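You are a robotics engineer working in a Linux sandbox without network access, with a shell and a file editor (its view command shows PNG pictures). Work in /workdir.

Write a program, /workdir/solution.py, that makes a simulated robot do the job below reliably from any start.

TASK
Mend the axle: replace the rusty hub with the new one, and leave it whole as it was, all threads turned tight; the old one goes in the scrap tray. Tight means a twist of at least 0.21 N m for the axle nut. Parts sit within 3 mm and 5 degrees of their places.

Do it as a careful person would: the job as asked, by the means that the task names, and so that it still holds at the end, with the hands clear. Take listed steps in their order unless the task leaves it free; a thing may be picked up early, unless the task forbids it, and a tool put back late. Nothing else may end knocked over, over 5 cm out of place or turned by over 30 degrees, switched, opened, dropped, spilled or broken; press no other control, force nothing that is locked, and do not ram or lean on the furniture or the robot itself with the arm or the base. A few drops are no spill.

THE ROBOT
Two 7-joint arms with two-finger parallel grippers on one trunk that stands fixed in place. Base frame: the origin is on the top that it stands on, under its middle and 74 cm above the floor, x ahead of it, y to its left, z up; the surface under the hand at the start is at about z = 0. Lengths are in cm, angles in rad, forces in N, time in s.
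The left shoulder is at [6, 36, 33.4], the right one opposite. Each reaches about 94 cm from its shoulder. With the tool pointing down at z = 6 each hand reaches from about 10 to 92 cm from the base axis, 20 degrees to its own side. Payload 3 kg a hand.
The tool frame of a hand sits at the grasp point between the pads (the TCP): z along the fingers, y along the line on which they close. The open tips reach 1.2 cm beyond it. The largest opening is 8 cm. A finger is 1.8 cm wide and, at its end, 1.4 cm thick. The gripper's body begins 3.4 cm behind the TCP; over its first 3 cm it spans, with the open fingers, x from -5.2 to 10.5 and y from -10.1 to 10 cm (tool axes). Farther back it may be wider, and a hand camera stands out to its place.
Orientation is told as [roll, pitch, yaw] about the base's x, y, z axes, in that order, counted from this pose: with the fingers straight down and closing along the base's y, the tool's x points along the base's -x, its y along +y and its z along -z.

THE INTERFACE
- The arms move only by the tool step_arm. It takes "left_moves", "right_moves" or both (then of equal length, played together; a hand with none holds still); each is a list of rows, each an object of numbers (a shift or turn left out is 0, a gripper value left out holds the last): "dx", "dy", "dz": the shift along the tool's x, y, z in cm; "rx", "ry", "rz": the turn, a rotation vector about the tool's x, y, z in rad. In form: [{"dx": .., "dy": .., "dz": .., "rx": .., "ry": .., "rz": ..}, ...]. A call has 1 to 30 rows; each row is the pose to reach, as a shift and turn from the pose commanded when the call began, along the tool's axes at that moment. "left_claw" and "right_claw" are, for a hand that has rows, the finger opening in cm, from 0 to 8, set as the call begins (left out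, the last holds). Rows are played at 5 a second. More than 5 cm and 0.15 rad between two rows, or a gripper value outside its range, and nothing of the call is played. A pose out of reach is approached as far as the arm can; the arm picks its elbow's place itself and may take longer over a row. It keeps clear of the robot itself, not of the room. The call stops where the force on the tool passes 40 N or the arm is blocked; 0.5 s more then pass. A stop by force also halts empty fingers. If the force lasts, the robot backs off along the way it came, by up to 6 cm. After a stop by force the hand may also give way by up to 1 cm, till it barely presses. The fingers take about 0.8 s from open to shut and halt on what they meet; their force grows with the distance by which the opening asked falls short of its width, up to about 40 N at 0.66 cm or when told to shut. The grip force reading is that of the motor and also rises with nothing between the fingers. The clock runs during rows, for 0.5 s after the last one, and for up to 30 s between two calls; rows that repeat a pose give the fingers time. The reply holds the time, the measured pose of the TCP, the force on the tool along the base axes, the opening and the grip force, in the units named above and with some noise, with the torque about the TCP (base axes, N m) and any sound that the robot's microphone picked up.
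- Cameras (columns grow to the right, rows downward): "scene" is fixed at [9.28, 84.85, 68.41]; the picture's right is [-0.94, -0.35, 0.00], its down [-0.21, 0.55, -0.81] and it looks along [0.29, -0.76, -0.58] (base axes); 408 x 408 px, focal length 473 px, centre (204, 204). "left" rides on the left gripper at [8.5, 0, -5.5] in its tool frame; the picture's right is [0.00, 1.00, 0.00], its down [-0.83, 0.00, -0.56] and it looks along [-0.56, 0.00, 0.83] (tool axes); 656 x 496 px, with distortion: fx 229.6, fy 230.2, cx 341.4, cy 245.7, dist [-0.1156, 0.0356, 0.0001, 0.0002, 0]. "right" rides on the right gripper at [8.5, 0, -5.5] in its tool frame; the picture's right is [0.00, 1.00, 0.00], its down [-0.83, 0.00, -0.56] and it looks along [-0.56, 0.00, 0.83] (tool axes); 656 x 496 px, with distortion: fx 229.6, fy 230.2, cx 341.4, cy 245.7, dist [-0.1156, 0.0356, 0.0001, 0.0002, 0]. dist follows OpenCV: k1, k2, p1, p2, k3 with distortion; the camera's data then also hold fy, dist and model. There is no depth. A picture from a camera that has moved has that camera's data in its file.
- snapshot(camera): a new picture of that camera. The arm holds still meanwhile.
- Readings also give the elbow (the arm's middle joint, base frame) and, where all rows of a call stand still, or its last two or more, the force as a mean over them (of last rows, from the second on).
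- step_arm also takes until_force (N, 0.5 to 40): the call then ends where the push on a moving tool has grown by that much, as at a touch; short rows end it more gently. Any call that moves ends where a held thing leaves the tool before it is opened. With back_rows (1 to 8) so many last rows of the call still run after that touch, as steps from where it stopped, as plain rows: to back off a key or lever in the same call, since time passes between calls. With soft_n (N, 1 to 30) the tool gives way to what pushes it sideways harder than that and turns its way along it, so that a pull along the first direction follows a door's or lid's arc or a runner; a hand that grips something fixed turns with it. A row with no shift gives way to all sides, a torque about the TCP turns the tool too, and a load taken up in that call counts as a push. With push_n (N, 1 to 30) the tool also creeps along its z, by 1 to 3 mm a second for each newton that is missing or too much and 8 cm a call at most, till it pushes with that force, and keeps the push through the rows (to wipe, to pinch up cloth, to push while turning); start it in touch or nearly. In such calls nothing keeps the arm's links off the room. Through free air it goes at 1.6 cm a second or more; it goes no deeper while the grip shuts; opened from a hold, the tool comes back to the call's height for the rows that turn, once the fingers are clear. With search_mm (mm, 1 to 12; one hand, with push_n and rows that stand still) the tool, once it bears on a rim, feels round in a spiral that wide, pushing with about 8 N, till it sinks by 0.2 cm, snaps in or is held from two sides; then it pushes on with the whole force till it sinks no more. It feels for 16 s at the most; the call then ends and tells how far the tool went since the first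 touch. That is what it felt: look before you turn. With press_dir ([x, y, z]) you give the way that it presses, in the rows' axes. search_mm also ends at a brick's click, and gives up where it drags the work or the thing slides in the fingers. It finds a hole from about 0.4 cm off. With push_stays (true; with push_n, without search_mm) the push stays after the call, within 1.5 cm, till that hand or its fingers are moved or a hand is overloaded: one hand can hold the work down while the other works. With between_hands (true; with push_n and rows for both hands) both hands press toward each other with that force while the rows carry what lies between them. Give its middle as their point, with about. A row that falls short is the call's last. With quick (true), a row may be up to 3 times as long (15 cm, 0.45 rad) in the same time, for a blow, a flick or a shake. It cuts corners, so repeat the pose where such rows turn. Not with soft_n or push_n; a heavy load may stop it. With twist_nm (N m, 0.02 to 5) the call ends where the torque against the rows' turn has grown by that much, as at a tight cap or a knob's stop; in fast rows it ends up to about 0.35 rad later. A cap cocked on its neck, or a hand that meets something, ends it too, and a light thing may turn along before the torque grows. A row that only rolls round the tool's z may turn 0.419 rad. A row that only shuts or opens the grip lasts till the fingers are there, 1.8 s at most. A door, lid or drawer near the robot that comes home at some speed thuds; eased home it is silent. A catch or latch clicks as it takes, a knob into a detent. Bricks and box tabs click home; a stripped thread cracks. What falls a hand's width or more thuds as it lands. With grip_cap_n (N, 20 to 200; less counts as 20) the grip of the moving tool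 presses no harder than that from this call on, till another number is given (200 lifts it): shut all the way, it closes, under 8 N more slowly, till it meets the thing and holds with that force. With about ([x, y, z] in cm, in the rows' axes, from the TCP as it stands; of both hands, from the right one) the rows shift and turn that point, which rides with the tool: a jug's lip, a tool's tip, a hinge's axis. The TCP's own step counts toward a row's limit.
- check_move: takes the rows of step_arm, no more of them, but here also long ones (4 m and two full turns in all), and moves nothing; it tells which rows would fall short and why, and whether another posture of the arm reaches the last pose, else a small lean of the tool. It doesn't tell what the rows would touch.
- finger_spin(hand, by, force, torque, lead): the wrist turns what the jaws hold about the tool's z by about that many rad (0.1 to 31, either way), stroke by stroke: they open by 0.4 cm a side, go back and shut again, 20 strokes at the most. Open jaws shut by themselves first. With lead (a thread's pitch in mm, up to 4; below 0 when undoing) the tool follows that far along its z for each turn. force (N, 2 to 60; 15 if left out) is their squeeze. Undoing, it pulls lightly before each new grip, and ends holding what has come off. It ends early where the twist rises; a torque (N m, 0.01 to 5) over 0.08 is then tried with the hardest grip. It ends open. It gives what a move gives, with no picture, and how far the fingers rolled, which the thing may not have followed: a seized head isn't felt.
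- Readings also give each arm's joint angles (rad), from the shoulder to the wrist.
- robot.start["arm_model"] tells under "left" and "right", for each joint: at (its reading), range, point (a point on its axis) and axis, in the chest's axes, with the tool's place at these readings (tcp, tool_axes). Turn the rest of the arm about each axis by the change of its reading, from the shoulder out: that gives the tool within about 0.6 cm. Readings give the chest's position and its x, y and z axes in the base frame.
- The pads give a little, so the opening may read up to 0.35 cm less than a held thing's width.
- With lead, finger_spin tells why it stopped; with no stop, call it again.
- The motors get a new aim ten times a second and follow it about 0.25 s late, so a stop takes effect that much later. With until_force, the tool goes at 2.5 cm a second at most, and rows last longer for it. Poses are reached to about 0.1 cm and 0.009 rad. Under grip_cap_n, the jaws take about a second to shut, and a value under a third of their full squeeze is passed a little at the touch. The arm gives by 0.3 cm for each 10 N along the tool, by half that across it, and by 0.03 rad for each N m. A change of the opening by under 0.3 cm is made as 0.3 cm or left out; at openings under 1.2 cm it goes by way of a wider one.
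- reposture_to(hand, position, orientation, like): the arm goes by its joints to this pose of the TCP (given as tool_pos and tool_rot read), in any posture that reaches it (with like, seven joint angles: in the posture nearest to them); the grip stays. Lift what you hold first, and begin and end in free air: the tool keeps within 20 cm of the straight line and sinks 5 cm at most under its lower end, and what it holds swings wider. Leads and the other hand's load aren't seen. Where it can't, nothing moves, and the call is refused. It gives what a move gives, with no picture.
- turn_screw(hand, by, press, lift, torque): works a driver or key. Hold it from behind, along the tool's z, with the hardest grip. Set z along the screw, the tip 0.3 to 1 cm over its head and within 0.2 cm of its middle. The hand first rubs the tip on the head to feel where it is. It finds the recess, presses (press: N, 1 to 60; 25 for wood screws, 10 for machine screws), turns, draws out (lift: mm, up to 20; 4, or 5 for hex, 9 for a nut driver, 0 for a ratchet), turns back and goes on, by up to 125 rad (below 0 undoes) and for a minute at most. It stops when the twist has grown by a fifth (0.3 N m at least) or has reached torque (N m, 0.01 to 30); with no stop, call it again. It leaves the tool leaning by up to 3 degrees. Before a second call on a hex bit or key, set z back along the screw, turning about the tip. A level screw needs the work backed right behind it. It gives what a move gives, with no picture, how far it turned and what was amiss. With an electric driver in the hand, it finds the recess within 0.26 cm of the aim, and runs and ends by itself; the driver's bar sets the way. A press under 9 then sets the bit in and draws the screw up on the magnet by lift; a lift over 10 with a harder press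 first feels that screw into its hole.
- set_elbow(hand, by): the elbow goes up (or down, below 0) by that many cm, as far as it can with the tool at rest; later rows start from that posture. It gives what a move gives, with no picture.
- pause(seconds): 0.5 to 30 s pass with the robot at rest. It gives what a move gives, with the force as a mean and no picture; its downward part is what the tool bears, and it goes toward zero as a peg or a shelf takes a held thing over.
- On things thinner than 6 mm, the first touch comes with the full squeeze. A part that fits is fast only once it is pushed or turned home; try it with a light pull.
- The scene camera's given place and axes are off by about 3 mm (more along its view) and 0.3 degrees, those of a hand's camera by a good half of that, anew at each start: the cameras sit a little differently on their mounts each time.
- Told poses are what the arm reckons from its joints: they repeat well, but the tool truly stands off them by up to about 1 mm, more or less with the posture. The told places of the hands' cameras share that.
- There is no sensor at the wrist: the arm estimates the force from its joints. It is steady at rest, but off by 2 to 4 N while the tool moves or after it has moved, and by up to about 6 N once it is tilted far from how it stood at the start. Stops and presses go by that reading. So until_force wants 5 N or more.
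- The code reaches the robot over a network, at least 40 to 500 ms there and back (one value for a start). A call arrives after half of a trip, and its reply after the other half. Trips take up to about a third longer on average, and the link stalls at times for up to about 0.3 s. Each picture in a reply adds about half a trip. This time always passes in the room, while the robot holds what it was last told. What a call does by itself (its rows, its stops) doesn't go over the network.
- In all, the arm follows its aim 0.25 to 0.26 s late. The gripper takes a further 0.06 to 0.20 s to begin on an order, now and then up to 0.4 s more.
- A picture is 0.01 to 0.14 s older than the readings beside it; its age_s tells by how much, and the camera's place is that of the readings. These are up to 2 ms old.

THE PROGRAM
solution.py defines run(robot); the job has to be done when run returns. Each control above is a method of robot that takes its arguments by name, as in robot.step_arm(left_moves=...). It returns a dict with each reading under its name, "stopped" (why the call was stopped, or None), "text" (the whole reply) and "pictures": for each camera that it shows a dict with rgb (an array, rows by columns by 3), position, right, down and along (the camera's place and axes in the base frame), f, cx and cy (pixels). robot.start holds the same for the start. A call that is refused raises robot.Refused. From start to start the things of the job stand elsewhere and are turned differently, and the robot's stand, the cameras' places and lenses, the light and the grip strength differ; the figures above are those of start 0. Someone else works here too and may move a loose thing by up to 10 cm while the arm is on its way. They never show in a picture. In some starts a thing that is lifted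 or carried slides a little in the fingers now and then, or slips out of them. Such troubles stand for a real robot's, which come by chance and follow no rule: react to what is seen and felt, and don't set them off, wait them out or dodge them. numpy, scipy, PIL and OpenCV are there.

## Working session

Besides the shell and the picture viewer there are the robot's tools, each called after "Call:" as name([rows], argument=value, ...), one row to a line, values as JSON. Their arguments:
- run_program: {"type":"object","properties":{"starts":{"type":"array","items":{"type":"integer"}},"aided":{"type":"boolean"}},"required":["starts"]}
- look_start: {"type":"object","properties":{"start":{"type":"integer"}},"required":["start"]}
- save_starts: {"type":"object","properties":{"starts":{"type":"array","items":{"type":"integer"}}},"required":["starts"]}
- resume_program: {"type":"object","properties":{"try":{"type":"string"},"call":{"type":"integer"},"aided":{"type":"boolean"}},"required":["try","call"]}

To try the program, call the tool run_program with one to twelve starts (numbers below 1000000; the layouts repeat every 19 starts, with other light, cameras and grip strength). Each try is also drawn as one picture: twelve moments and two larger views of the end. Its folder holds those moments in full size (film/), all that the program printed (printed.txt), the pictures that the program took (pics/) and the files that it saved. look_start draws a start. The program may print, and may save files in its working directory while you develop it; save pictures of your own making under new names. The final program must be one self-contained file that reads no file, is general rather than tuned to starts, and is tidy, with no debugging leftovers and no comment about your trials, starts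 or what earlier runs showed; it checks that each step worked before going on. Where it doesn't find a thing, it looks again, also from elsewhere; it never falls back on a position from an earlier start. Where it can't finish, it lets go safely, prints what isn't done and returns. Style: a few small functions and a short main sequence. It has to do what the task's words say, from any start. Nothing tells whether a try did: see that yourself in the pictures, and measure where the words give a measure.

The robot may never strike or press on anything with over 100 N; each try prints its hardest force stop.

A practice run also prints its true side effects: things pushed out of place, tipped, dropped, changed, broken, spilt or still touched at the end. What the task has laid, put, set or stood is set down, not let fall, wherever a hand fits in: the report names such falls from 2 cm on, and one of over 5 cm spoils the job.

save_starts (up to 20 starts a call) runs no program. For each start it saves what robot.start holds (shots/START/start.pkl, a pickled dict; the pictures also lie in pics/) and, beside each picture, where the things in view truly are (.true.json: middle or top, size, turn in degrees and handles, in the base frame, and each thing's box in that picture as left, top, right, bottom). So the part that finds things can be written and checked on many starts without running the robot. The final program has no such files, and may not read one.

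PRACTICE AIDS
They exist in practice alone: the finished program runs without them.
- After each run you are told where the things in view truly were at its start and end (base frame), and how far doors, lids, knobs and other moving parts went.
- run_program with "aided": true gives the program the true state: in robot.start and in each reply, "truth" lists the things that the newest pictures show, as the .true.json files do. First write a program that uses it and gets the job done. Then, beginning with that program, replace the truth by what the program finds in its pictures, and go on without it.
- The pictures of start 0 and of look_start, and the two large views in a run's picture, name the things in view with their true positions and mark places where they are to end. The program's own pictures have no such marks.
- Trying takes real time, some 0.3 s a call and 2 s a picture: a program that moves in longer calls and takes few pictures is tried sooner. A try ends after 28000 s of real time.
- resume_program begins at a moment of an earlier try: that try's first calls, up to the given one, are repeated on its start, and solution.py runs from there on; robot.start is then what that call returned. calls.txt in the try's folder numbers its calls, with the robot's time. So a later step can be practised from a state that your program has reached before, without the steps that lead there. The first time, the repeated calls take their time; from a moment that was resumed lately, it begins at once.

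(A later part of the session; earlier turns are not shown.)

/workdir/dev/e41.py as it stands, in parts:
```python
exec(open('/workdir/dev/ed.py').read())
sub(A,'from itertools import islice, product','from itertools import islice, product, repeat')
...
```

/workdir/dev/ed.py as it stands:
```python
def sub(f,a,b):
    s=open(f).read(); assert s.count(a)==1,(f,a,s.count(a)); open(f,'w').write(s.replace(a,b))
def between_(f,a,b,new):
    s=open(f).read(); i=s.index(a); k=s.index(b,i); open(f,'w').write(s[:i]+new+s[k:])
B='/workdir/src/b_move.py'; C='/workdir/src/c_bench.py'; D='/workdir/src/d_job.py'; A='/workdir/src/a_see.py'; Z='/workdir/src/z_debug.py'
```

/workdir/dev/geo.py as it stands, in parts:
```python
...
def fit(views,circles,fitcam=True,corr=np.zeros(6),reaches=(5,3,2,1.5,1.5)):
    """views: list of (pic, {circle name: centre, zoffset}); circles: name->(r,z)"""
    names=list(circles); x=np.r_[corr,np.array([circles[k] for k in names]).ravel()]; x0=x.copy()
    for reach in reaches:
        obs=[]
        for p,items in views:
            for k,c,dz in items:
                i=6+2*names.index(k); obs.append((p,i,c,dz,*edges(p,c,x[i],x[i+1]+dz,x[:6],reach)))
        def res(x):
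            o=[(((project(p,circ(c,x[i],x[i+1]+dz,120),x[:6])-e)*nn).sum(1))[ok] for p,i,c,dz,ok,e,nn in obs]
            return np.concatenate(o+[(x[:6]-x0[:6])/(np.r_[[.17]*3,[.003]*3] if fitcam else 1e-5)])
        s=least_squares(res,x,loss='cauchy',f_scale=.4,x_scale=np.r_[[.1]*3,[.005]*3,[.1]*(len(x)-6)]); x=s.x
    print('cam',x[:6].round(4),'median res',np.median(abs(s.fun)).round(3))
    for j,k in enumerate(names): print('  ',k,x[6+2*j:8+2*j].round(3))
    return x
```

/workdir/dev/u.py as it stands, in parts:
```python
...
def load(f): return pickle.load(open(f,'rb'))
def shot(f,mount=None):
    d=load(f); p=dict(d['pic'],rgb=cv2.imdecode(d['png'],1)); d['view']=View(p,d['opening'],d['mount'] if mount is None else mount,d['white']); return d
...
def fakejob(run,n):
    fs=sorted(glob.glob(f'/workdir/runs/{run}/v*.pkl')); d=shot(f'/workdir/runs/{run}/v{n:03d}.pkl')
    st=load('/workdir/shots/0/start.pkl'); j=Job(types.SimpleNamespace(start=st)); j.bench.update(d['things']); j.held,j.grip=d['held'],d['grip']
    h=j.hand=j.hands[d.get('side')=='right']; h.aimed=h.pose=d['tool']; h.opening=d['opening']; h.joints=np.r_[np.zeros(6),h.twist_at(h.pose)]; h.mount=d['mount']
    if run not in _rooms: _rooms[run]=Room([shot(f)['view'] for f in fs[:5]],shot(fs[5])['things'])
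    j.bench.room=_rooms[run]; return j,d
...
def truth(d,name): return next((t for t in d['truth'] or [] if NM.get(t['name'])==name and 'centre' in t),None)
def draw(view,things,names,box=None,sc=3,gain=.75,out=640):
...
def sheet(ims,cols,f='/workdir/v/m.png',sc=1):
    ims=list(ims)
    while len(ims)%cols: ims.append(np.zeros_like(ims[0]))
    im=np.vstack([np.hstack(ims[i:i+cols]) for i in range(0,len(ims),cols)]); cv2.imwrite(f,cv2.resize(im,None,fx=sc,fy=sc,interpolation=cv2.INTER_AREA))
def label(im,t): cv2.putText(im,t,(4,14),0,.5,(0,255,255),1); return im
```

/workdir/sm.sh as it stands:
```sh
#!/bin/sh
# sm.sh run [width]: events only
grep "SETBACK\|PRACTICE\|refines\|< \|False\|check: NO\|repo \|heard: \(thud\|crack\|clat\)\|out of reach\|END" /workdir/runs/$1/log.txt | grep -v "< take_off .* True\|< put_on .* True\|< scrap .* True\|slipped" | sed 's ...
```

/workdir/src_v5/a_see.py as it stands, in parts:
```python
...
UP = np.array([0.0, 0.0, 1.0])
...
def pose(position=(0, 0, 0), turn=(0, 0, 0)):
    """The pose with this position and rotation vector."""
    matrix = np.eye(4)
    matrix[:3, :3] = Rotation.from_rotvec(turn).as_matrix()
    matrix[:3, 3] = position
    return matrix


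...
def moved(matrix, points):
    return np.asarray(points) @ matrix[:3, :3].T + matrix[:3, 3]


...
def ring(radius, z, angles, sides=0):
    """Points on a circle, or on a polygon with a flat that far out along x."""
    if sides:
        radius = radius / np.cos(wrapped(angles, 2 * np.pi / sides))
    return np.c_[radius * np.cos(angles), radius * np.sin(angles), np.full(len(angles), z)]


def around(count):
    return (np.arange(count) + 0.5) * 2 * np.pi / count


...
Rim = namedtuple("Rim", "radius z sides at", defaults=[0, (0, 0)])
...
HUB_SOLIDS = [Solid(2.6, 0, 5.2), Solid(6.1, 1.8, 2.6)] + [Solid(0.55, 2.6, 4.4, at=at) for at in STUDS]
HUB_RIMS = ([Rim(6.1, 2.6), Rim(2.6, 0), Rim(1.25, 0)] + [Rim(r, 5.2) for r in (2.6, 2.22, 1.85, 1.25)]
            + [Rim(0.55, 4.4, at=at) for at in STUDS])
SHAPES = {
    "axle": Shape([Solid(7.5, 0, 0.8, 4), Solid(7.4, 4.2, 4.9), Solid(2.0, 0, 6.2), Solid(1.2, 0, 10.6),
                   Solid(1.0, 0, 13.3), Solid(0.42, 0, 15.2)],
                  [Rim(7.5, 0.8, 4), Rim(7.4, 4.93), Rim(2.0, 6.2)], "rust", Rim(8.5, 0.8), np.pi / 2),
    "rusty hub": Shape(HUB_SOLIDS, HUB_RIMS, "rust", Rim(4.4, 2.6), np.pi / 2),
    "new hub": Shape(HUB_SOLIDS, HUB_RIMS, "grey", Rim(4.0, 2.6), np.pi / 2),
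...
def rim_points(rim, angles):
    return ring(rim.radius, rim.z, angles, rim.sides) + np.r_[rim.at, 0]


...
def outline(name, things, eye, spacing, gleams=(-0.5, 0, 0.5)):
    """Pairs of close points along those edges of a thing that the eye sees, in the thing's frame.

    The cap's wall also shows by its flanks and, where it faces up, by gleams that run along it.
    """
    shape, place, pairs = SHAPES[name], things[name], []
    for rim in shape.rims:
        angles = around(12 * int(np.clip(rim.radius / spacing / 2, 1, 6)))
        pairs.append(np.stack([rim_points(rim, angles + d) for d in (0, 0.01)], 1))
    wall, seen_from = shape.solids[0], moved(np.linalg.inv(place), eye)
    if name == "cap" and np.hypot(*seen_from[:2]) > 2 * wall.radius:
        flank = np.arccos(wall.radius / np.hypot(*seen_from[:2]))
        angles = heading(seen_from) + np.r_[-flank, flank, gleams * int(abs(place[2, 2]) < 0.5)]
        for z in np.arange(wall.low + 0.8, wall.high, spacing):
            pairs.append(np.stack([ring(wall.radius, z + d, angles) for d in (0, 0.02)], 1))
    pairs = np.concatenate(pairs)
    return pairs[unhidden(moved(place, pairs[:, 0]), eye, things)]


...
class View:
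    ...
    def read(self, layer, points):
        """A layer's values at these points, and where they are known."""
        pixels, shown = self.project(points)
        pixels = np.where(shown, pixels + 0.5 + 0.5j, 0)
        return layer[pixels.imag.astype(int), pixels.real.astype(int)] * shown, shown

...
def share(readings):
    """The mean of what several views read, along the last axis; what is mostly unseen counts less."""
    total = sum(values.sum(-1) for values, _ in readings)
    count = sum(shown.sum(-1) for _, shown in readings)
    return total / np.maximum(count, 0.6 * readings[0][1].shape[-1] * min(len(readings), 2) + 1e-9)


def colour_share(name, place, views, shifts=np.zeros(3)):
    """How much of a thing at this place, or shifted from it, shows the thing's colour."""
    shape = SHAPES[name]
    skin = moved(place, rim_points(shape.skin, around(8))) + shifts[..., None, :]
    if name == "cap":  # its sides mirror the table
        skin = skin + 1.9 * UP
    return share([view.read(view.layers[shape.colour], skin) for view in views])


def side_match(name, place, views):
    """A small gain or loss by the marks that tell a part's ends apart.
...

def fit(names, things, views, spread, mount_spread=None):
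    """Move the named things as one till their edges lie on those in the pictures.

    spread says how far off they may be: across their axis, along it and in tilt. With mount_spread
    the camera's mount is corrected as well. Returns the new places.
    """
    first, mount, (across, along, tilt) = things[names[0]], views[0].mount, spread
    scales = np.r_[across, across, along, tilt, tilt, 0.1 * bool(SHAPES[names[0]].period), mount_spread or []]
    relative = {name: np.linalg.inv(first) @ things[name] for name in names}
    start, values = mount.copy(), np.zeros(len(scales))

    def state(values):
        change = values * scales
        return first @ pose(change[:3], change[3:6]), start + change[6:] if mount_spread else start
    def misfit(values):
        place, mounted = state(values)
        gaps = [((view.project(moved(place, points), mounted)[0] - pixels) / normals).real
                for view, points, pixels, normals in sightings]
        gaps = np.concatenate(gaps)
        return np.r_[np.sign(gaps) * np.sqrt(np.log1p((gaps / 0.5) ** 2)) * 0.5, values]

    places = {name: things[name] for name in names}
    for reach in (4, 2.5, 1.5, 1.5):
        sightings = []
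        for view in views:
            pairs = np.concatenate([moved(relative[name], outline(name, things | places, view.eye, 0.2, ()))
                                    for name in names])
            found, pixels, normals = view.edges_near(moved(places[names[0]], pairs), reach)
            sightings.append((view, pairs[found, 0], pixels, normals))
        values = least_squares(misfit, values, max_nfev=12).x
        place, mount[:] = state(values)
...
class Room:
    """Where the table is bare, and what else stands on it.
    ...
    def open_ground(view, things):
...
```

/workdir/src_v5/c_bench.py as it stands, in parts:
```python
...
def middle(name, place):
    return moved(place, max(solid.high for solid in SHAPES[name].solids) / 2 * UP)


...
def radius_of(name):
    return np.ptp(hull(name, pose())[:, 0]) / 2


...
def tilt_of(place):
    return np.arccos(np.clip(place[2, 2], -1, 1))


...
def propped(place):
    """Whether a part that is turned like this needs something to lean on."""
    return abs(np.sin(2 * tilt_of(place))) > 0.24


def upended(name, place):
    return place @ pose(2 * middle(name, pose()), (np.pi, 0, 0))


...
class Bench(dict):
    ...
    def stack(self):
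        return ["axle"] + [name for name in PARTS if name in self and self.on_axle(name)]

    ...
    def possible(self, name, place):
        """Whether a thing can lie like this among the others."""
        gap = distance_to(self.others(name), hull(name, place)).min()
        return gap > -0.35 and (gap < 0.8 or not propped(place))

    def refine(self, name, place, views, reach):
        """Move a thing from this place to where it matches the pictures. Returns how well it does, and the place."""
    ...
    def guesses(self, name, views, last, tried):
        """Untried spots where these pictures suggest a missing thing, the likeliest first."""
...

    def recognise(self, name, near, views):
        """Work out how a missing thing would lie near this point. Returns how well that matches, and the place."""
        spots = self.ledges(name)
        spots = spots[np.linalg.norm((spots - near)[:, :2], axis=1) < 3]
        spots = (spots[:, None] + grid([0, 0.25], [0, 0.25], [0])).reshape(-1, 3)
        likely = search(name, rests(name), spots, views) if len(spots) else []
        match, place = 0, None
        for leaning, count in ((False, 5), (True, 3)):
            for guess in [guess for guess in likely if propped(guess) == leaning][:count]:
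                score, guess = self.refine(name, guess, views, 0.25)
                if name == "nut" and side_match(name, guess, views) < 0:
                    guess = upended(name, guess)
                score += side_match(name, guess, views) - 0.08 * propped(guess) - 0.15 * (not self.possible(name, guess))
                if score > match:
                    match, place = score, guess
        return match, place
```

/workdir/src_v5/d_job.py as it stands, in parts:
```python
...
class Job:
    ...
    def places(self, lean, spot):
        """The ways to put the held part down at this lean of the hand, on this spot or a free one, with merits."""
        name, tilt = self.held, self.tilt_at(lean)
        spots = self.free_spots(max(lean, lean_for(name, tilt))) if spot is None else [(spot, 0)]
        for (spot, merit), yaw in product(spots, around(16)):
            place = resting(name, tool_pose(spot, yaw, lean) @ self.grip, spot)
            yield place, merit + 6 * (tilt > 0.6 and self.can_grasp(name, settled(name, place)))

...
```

```bash
cd /workdir && ./sm.sh 037_start12 110 | grep "refines" | head -24; cat > dev/t45.py <<'EOF'
exec(open('/workdir/dev/u.py').read())
run='037_start12'; ns=[int(f[-7:-4]) for f in sorted(glob.glob(f'/workdir/runs/{run}/v*.pkl'))]
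ims=[]
for k in [k for k in ns if k>169][:4]+[k for k in ns if k<=313][-2:]:
    d=shot(f'/workdir/runs/{run}/v{k:03d}.pkl'); ims.append(label(draw(d['view'],d['things'],['tray'],box=(90,0,496),out=420),f'{k} {d["stack"][-1]}'))
sheet(ims,3)
EOF
python3 dev/t45.py
```

```text
82 refines [31. -19. 0.] => 0.28 [29.87 -18.56 1.44] 3
106 refines [13. -16. 0.] => 0.44 [14.07 -13.9 1.94] 3
115 refines [12. -6. 0.] => 0.27 [12.22 -6. 1.4] 3
144 refines [37.5 -7.5 0.] => 0.69 [37.75 -7.46 1.32] 3
183 refines [42.5 -8.5 0.] => 0.51 [42.12 -8.05 1.45] 3
195 refines [13. -16. 0.] => 0.41 [14.09 -13.97 1.96] 3
215 refines [12.5 -12.5 0.] => 0.27 [12.91 -11.21 1.73] 4
243 refines [31.74 -16.58 0.34] => 0.40 [29.24 -17.06 2.01] 3
252 refines [30.95 -8.62 0.34] => 0.33 [31.59 -9.54 1.82] 3
261 refines [31.2 -11.11 0.34] => 0.29 [29.71 -13.57 1.68] 3
289 refines [29.31 -17.33 0.34] => 0.54 [27.77 -17.32 1.58] 3
298 refines [26.82 -17.57 0.34] => 0.61 [23.93 -18.21 1.83] 3
313 refines [24.33 -17.82 0.34] => 0.47 [21.96 -18.4 2.] 4
360 refines [21.35 -18.12 0.34] => 0.53 [23.82 -17.19 2.2] 4
369 refines [18.86 -18.37 0.34] => 0.47 [21.13 -17.6 1.58] 3
383 refines [23.83 -17.87 0.34] => 0.60 [25.98 -17.04 1.88] 4
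412 refines [13. -16. 0.] => 0.48 [13.34 -16.55 1.46] 3
421 refines [31.74 -16.58 0.34] => 0.38 [32.18 -16.89 1.8] 3
428 refines [22.54 -14.99 0.34] => 0.42 [22.72 -18.19 1.84] 2
473 refines [24.73 -16.78 0.34] => 0.56 [25.93 -16.78 1.86] 2
485 refines [22.24 -17.03 0.34] => 0.59 [23.62 -16.4 1.85] 4
495 refines [19.75 -17.28 0.34] => 0.59 [22.21 -16.57 2.03] 3
523 refines [27.81 -17.47 0.34] => 0.44 [30.88 -17.32 1.85] 3
535 refines [13. -16. 0.] => 0.32 [12.92 -15.46 1.44] 3
```

View /workdir/v/m.png

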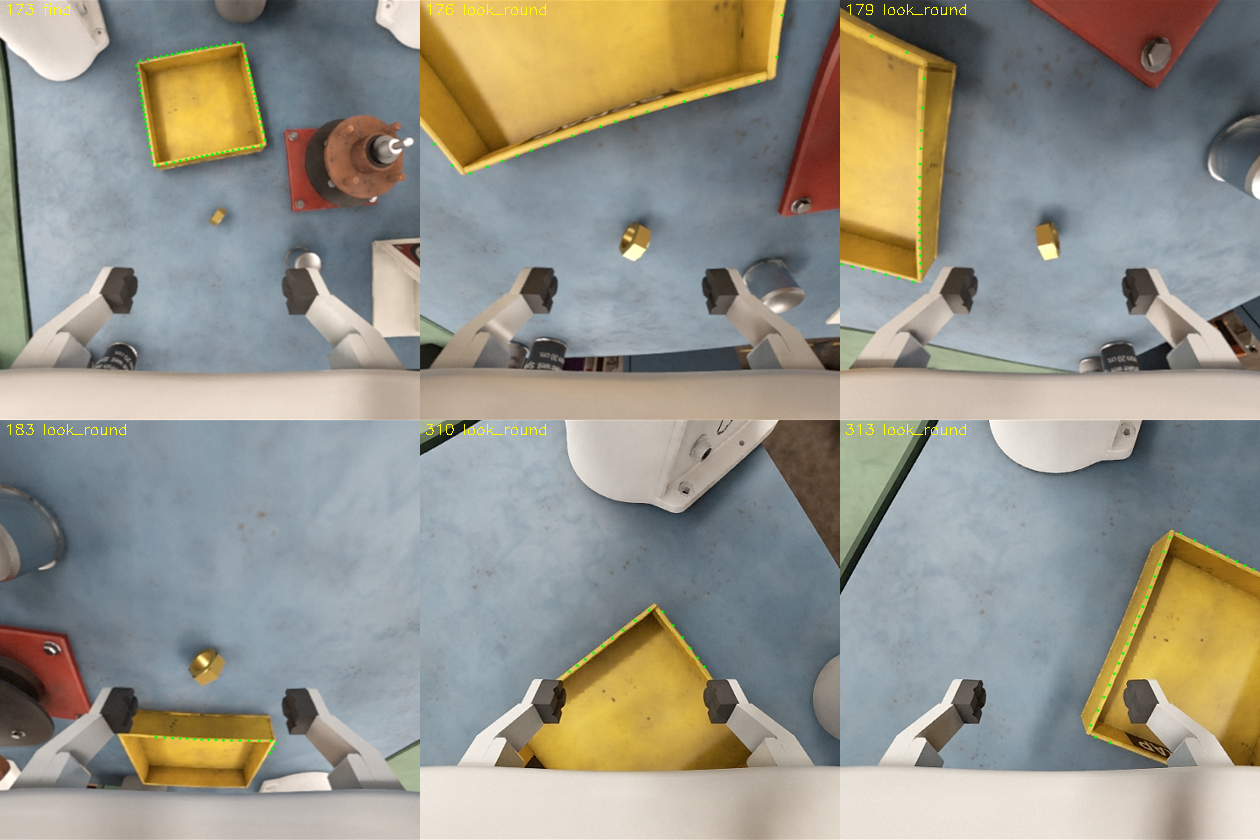

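```bash
cd /workdir && nproc && free -g | head -2 && cat > dev/groups.py <<'EOF'
exec(open('/workdir/dev/u.py').read())
import collections
G=[]
for run in sorted(glob.glob('/workdir/runs/03[2-9]_*')+glob.glob('/workdir/runs/04*')):
    gs=collections.defaultdict(list)
    for f in sorted(glob.glob(run+'/v*.pkl')):
        d=load(f)
        if 'look_round' in d['stack'] and d.get('group') and d.get('who'):
            gs[d['group'][0]].append((int(f[-7:-4]),d['who'],d['group'][1],truth(d,d['who']),d['things']))
    for k,g in gs.items():
        name=g[0][1]; t=next((x[3] for x in g if x[3]),None)
        if len(g)<2 or name in g[0][4] or name=='tray': continue
        near=g[0][2]-middle(name,pose()); dist=np.hypot(*(near[:2]-t['centre'][:2])) if t else 99
        G.append(dict(run=run.split('/')[-1],ns=[x[0] for x in g],name=name,near=near,t=t,dist=dist))
pickle.dump(G,open('/workdir/dev/groups.pkl','wb'))
c=collections.Counter((g['name'],'true' if g['dist']<3.5 else 'false' if g['dist']>8 else 'mid',g['t'] and g['dist']<3.5 and 30*round(g['t']['tilt']/30)) for g in G)
for k in sorted(c,key=str): print(k,c[k])
EOF
python3 dev/groups.py
cat > dev/bench.py <<'EOF'
import os; os.environ['OMP_NUM_THREADS']=os.environ['OPENBLAS_NUM_THREADS']='1'
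exec(open('/workdir/dev/u.py').read())
cv2.setNumThreads(1)
from multiprocessing import Pool
G=[g for g in load('/workdir/dev/groups.pkl') if g['name'].replace(' ','') in sys.argv[1].split(',')]
sel=eval('lambda g,tilt,dist:'+(sys.argv[2] if len(sys.argv)>2 else 'True'))
G=[g for g in G if sel(g,g['t']['tilt'] if g['t'] else -1,g['dist'])]
def one(g):
    j,d=fakejob(g['run'],g['ns'][0]); views=[shot(f"/workdir/runs/{g['run']}/v{n:03d}.pkl")['view'] for n in g['ns']]
    if os.environ.get('TRAY'):
        for n in g['ns']:
            t=truth(load(f"/workdir/runs/{g['run']}/v{n:03d}.pkl"),'tray')
            if t: j.bench['tray']=pose((*t['centre'][:2],0),np.radians(t['yaw'])*UP)
    t0=time.time(); m,p=j.bench.recognise(g['name'],g['near'],views); t=g['t']; e=99; dt=0
    if p is not None and t:
        e=np.linalg.norm(middle(g['name'],p)-t['centre']); dt=np.degrees(tilt_of(p))-t['tilt']
        if g['name']=='spacer': dt=min(abs(dt),abs(180-np.degrees(tilt_of(p))-t['tilt']))
    return m,e,dt,time.time()-t0,p
with Pool(os.cpu_count()) as P: R=P.map(one,G,chunksize=2)
pickle.dump((G,R),open('/workdir/dev/last.pkl','wb'))
import collections; C=collections.defaultdict(list)
for g,(m,e,dt,tt,p) in zip(G,R):
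    kind='false' if e>2.5 and g['dist']>5 else 'true %d'%(45*round(g['t']['tilt']/45)); bad=kind!='false' and (e>0.45 or abs(dt)>8)
    C[g['name'],kind].append((round(m,2),f"{m:.2f}"+(f"!{g['run'][1:3]}.{g['run'][9:]}.{g['ns'][0]}(e{e:.1f},t{dt:.0f})" if bad else '')))
for k in sorted(C):
    v=[x[1] for x in sorted(C[k])]
    if k[1]=='false': print(k,len(v),*v[-12:])
    else: print(k,len(v),*[x for i,x in enumerate(v) if i<8 or '!' in x or i==len(v)//2 or i==len(v)-1])
print('time',np.mean([r[3] for r in R]).round(1),np.max([r[3] for r in R]).round(1))
EOF
time python3 dev/bench.py rustyhub,newhub
```

```text
2
               total        used        free      shared  buff/cache   available
Mem:               3           0           3           0           0           3
('cap', 'false', np.False_) 16
('cap', 'mid', np.False_) 1
('cap', 'true', 0) 46
('cap', 'true', 180) 56
('cap', 'true', 30) 1
('cap', 'true', 90) 36
('new hub', 'true', 0) 12
('nut', 'false', None) 56
('nut', 'false', np.False_) 78
('nut', 'mid', np.False_) 3
('nut', 'true', 0) 71
('nut', 'true', 180) 29
('nut', 'true', 90) 22
('rusty hub', 'false', np.False_) 4
('rusty hub', 'mid', np.False_) 23
('rusty hub', 'true', 0) 17
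('rusty hub', 'true', 180) 19
('spacer', 'false', None) 14
('spacer', 'false', np.False_) 6
('spacer', 'true', 0) 10
('spacer', 'true', 180) 6
('spacer', 'true', 30) 3
('new hub', 'true 0') 12 0.78!34.79.144(e0.5,t0) 0.86 0.88 0.95 1.00 1.02 1.02 1.02 1.06
('rusty hub', 'false') 12 0.00 0.00 0.02 0.06 0.12 0.13 0.14 0.14 0.15 0.15 0.16 0.18
('rusty hub', 'true 0') 20 0.20!37.26.167(e3.4,t-9) 0.20!37.26.266(e3.1,t81) 0.21!37.26.176(e2.9,t-9) 0.21!37.26.310(e2.9,t-9) 0.22!37.26.185(e3.0,t-9) 0.22!37.26.217(e3.0,t81) 0.22!37.26.275(e3.1,t81) 0.23!37.26.226(e3.1,t-9) 0.26!37.26.319(e1.2,t19) 0.28!37.26.208(e1.6,t6) 0.57 0.66
('rusty hub', 'true 180') 31 0.09!37.16.327(e5.0,t-81) 0.10!37.16.467(e5.3,t-81) 0.11!37.16.360(e5.8,t-81) 0.16!37.20.281(e1.3,t-172) 0.16!37.20.641(e4.5,t-80) 0.18!37.20.511(e0.9,t-170) 0.18!37.20.540(e0.9,t-170) 0.20!37.20.376(e4.4,t-80) 0.20!37.20.502(e0.9,t-170) 0.20!37.20.622(e1.1,t-170) 0.24!37.16.369(e0.4,t-171) 0.25!37.16.378(e0.3,t-171) 0.26!37.16.448(e0.4,t-160) 0.26!37.20.272(e0.5,t-172) 0.27!37.16.317(e0.4,t-161) 0.28!37.20.530(e0.4,t-170) 0.28!37.20.575(e0.3,t-170) 0.28!37.20.584(e0.4,t-170) 0.28!37.20.632(e0.5,t-170) 0.29!37.20.492(e0.4,t-170) 0.29!37.20.593(e0.3,t-170) 0.29!37.20.665(e0.4,t-170) 0.29!37.20.675(e0.5,t-170) 0.30!37.20.417(e0.3,t-170) 0.30!37.20.445(e0.2,t-170) 0.32!37.20.263(e0.2,t-172) 0.32!37.20.407(e0.6,t-170) 0.33!37.20.355(e0.5,t-170) 0.36!37.20.312(e0.2,t-172) 0.37!37.20.322(e0.4,t-172) 0.38!37.20.366(e0.3,t-170)
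time 8.6 25.9
real	5m35.432s
user	10m56.566s
sys	0m2.382s
```

```bash
cd /workdir && cat > dev/e42.py <<'EOF'
exec(open('/workdir/dev/ed.py').read())
sub(A,'''HUB_RIMS = ([Rim(6.1, 2.6), Rim(2.6, 0), Rim(1.25, 0)]''','''HUB_RIMS = ([Rim(6.1, 2.6), Rim(6.1, 1.8), Rim(2.6, 0), Rim(1.25, 0)]''')
sub(A,'def fit(names, things, views, spread, mount_spread=None):','def fit(names, things, views, spread, mount_spread=None, reaches=(4, 2.5, 1.5, 1.5)):')
sub(A,'''    the camera's mount is corrected as well. Returns the new places.
''','''    the camera's mount is corrected as well. Edges are sought within reaches, in pixels. Returns the new places.
''')
sub(A,'for reach in (4, 2.5, 1.5, 1.5):','for reach in reaches:')
sub(A,'np.log1p((gaps / 0.5) ** 2)) * 0.5, values]','np.log1p((gaps / max(0.5, reach / 8)) ** 2)) * 0.5, values]')
sub(C,'''    if name == "cap":
        tilts.append((np.pi, 1))
''','''    if name == "cap" or "hub" in name:
        tilts.append((np.pi, 1))
''')
between_(C,'        match, place = 0, None\n','        return match, place','''        guesses = [guess for guess in likely if not propped(guess)][:5]
        for guess in guesses[:1] + [guess for guess in likely if propped(guess)][:2]:
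            loose = fit([name], self | {name: guess}, views, (1, 1, 0.2), reaches=radius_of(name) * np.r_[4, 3, 2, 1])
            guesses += [loose[name]] + [upended(name, loose[name])] * ("hub" in name)
        match, place = 0, None
        for guess in guesses:
            score, guess = self.refine(name, guess, views, 0.25)
            if name == "nut" and side_match(name, guess, views) < 0:
                guess = upended(name, guess)
            score += side_match(name, guess, views) - 0.08 * propped(guess) - 0.15 * (not self.possible(name, guess))
            if score > match:
                match, place = score, guess
''')
s=open('/workdir/dev/bench.py').read()
s=s.replace("def one(g):","""import collections; cnt=collections.Counter(); K=int(os.environ.get('K',2)); G2=[]
for g in sorted(G,key=lambda g:g['dist']):
    key=(g['run'],g['name'],tuple(np.round(g['t']['centre'])) if g['dist']<5 else 0); cnt[key]+=1
    if cnt[key]<=K: G2.append(g)
G=G2
def one(g):""")
open('/workdir/dev/bench.py','w').write(s)
EOF
python3 dev/e42.py; time python3 dev/bench.py rustyhub,newhub "dist<5"
```

```text
('new hub', 'true 0') 12 0.80!34.79.144(e0.5,t0) 0.86 0.90!34.80.128(e0.5,t0) 0.97 1.02 1.02 1.03 1.03 1.07
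('rusty hub', 'true 0') 6 0.60 0.63 0.64 0.64 0.65 0.67
('rusty hub', 'true 180') 25 0.13!37.20.641(e4.6,t-80) 0.45 0.49!37.20.665(e0.1,t10) 0.52!37.20.445(e0.5,t1) 0.52!37.20.675(e0.1,t10) 0.53!37.20.355(e0.5,t0) 0.53!37.20.632(e0.1,t10) 0.54!37.20.376(e0.5,t-2) 0.55!37.20.407(e0.5,t-3) 0.60 0.61!37.20.366(e0.3,t10) 0.64
time 14.8 33.3
real	5m34.885s
user	10m42.333s
sys	0m2.699s
```

```bash
cd /workdir && cat > dev/e43.py <<'EOF'
exec(open('/workdir/dev/ed.py').read())
sub(A,'''    The cap's wall also shows by its flanks and, where it faces up, by gleams that run along it.
''','''    The nut also shows by its corners, the cap's wall by its flanks and, where it faces up, by gleams along it.
''')
sub(A,'''    pairs = np.concatenate(pairs)
    return pairs[unhidden''','''    if name == "nut" and abs(place[2, 2]) < 0.5:
        pairs += [np.stack([ring(wall.radius, z + d, around(6), 6) for d in (0, 0.02)], 1) for z in (0.4, 0.7, 1.0)]
    pairs = np.concatenate(pairs)
    return pairs[unhidden''')
sub(C,'''            score += side_match(name, guess, views) - 0.08 * propped(guess) - 0.15 * (not self.possible(name, guess))
''','''            score += side_match(name, guess, views) - 0.08 * propped(guess) - 0.15 * (not self.possible(name, guess))
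            score += 0.2 * self.stands_out(name, guess, views)
''')
sub(C,'''    def recognise(self''','''    def stands_out(self, name, place, views):
        """How much of a thing at this place shows its colour where no other thing could show it."""
        skin = moved(place, rim_points(SHAPES[name].skin, around(8)))
        return share([view.read(view.layers[SHAPES[name].colour] & ~Room.open_ground(view, self).astype(bool), skin)
                      for view in views])

    def recognise(self''')
EOF
python3 dev/e43.py; time K=4 python3 dev/bench.py nut "dist>5 or 30<tilt<150"
```

```text
('nut', 'false') 64 0.48 0.49 0.54 0.61 0.90 1.02 1.02 1.03 1.04 1.06 1.09 1.11
('nut', 'true 90') 21 0.53!37.22.553(e0.7,t0) 0.64 0.65 0.72 0.77 0.82 0.82 0.85 0.89 1.02
time 3.7 9.4
real	2m53.616s
user	5m38.988s
sys	0m2.398s
```

```bash
cd /workdir && cat > dev/t46.py <<'EOF'
exec(open('/workdir/dev/u.py').read())
G,R=load('/workdir/dev/last.pkl'); ims=[]
for g,(m,e,dt,tt,p) in sorted(zip(G,R),key=lambda x:-x[1][0]):
    if e>2.5 and g['dist']>5 and len(ims)<12:
        d=shot(f"/workdir/runs/{g['run']}/v{g['ns'][1]:03d}.pkl"); ims.append(label(draw(d['view'],d['things']|{g['name']:p},[g['name']],sc=4,out=280),f"{g['run'][1:]} {g['ns'][0]} {m:.2f} {'T' if g['t'] else '-'}"))
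sheet(ims,4)
EOF
python3 dev/t46.py
```

```text
(no output)
```

View /workdir/v/m.png

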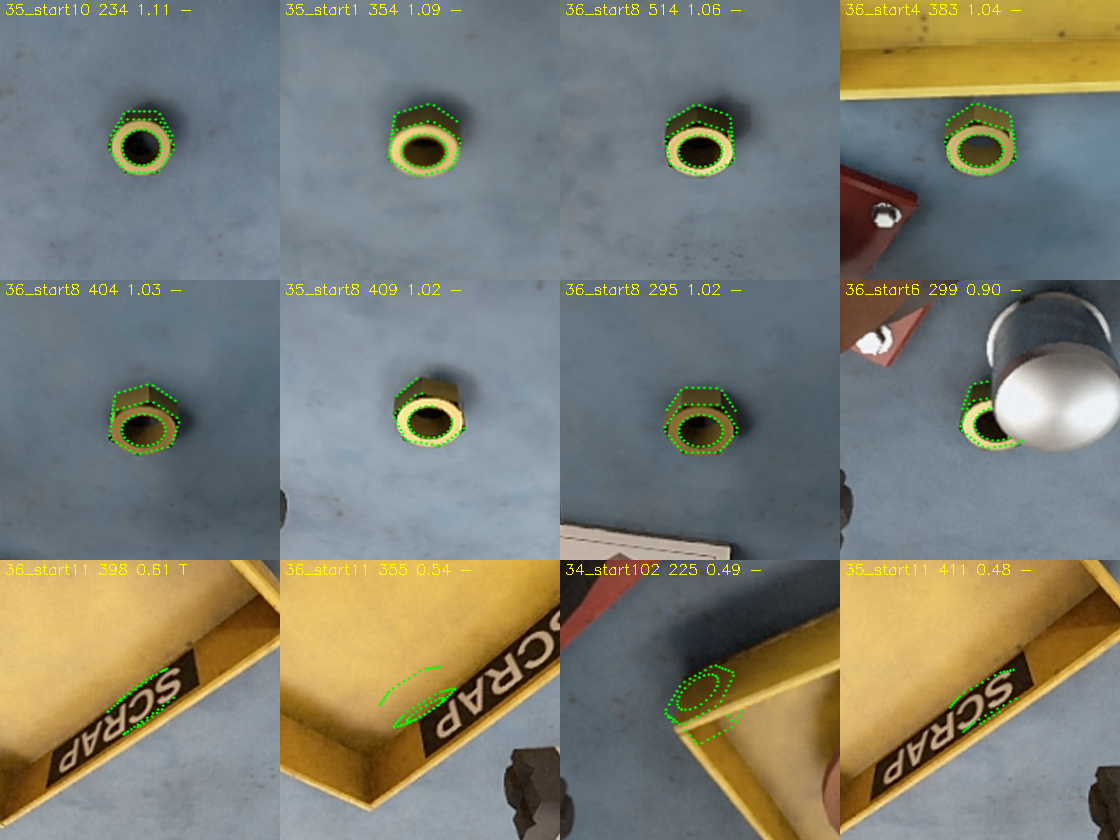

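```bash
cd /workdir && time K=4 python3 dev/bench.py cap,spacer "dist>5 or 10<tilt<170 or g['ns'][0]%4==0"; python3 dev/t46.py
```

```text
('cap', 'false') 17 0.00 0.00 0.00 0.02 0.02 0.14 0.14 0.14 0.15 0.19 0.20 0.20
('cap', 'true 0') 16 0.81 0.84 0.84 0.85 0.89 0.91 0.94 0.95 0.96 0.99
('cap', 'true 180') 14 0.87 0.90 0.92 0.93 0.93 0.93 0.94 0.95 0.97
('cap', 'true 45') 1 0.78
('cap', 'true 90') 34 0.55!36.7.191(e0.3,t-90) 0.60!36.6.68(e0.8,t0) 0.63 0.63!35.6.65(e0.5,t0) 0.66 0.68 0.68 0.70 0.78 0.91
('spacer', 'false') 13 0.15 0.22 0.27 0.29 0.40 0.43 0.65 0.84 0.90 0.97 0.97 0.97
('spacer', 'true 0') 2 0.97 0.97
('spacer', 'true 180') 2 0.97 1.00
('spacer', 'true 45') 3 0.33 0.46 0.46
time 3.5 8.8
real	3m20.959s
user	6m30.694s
sys	0m3.237s
```

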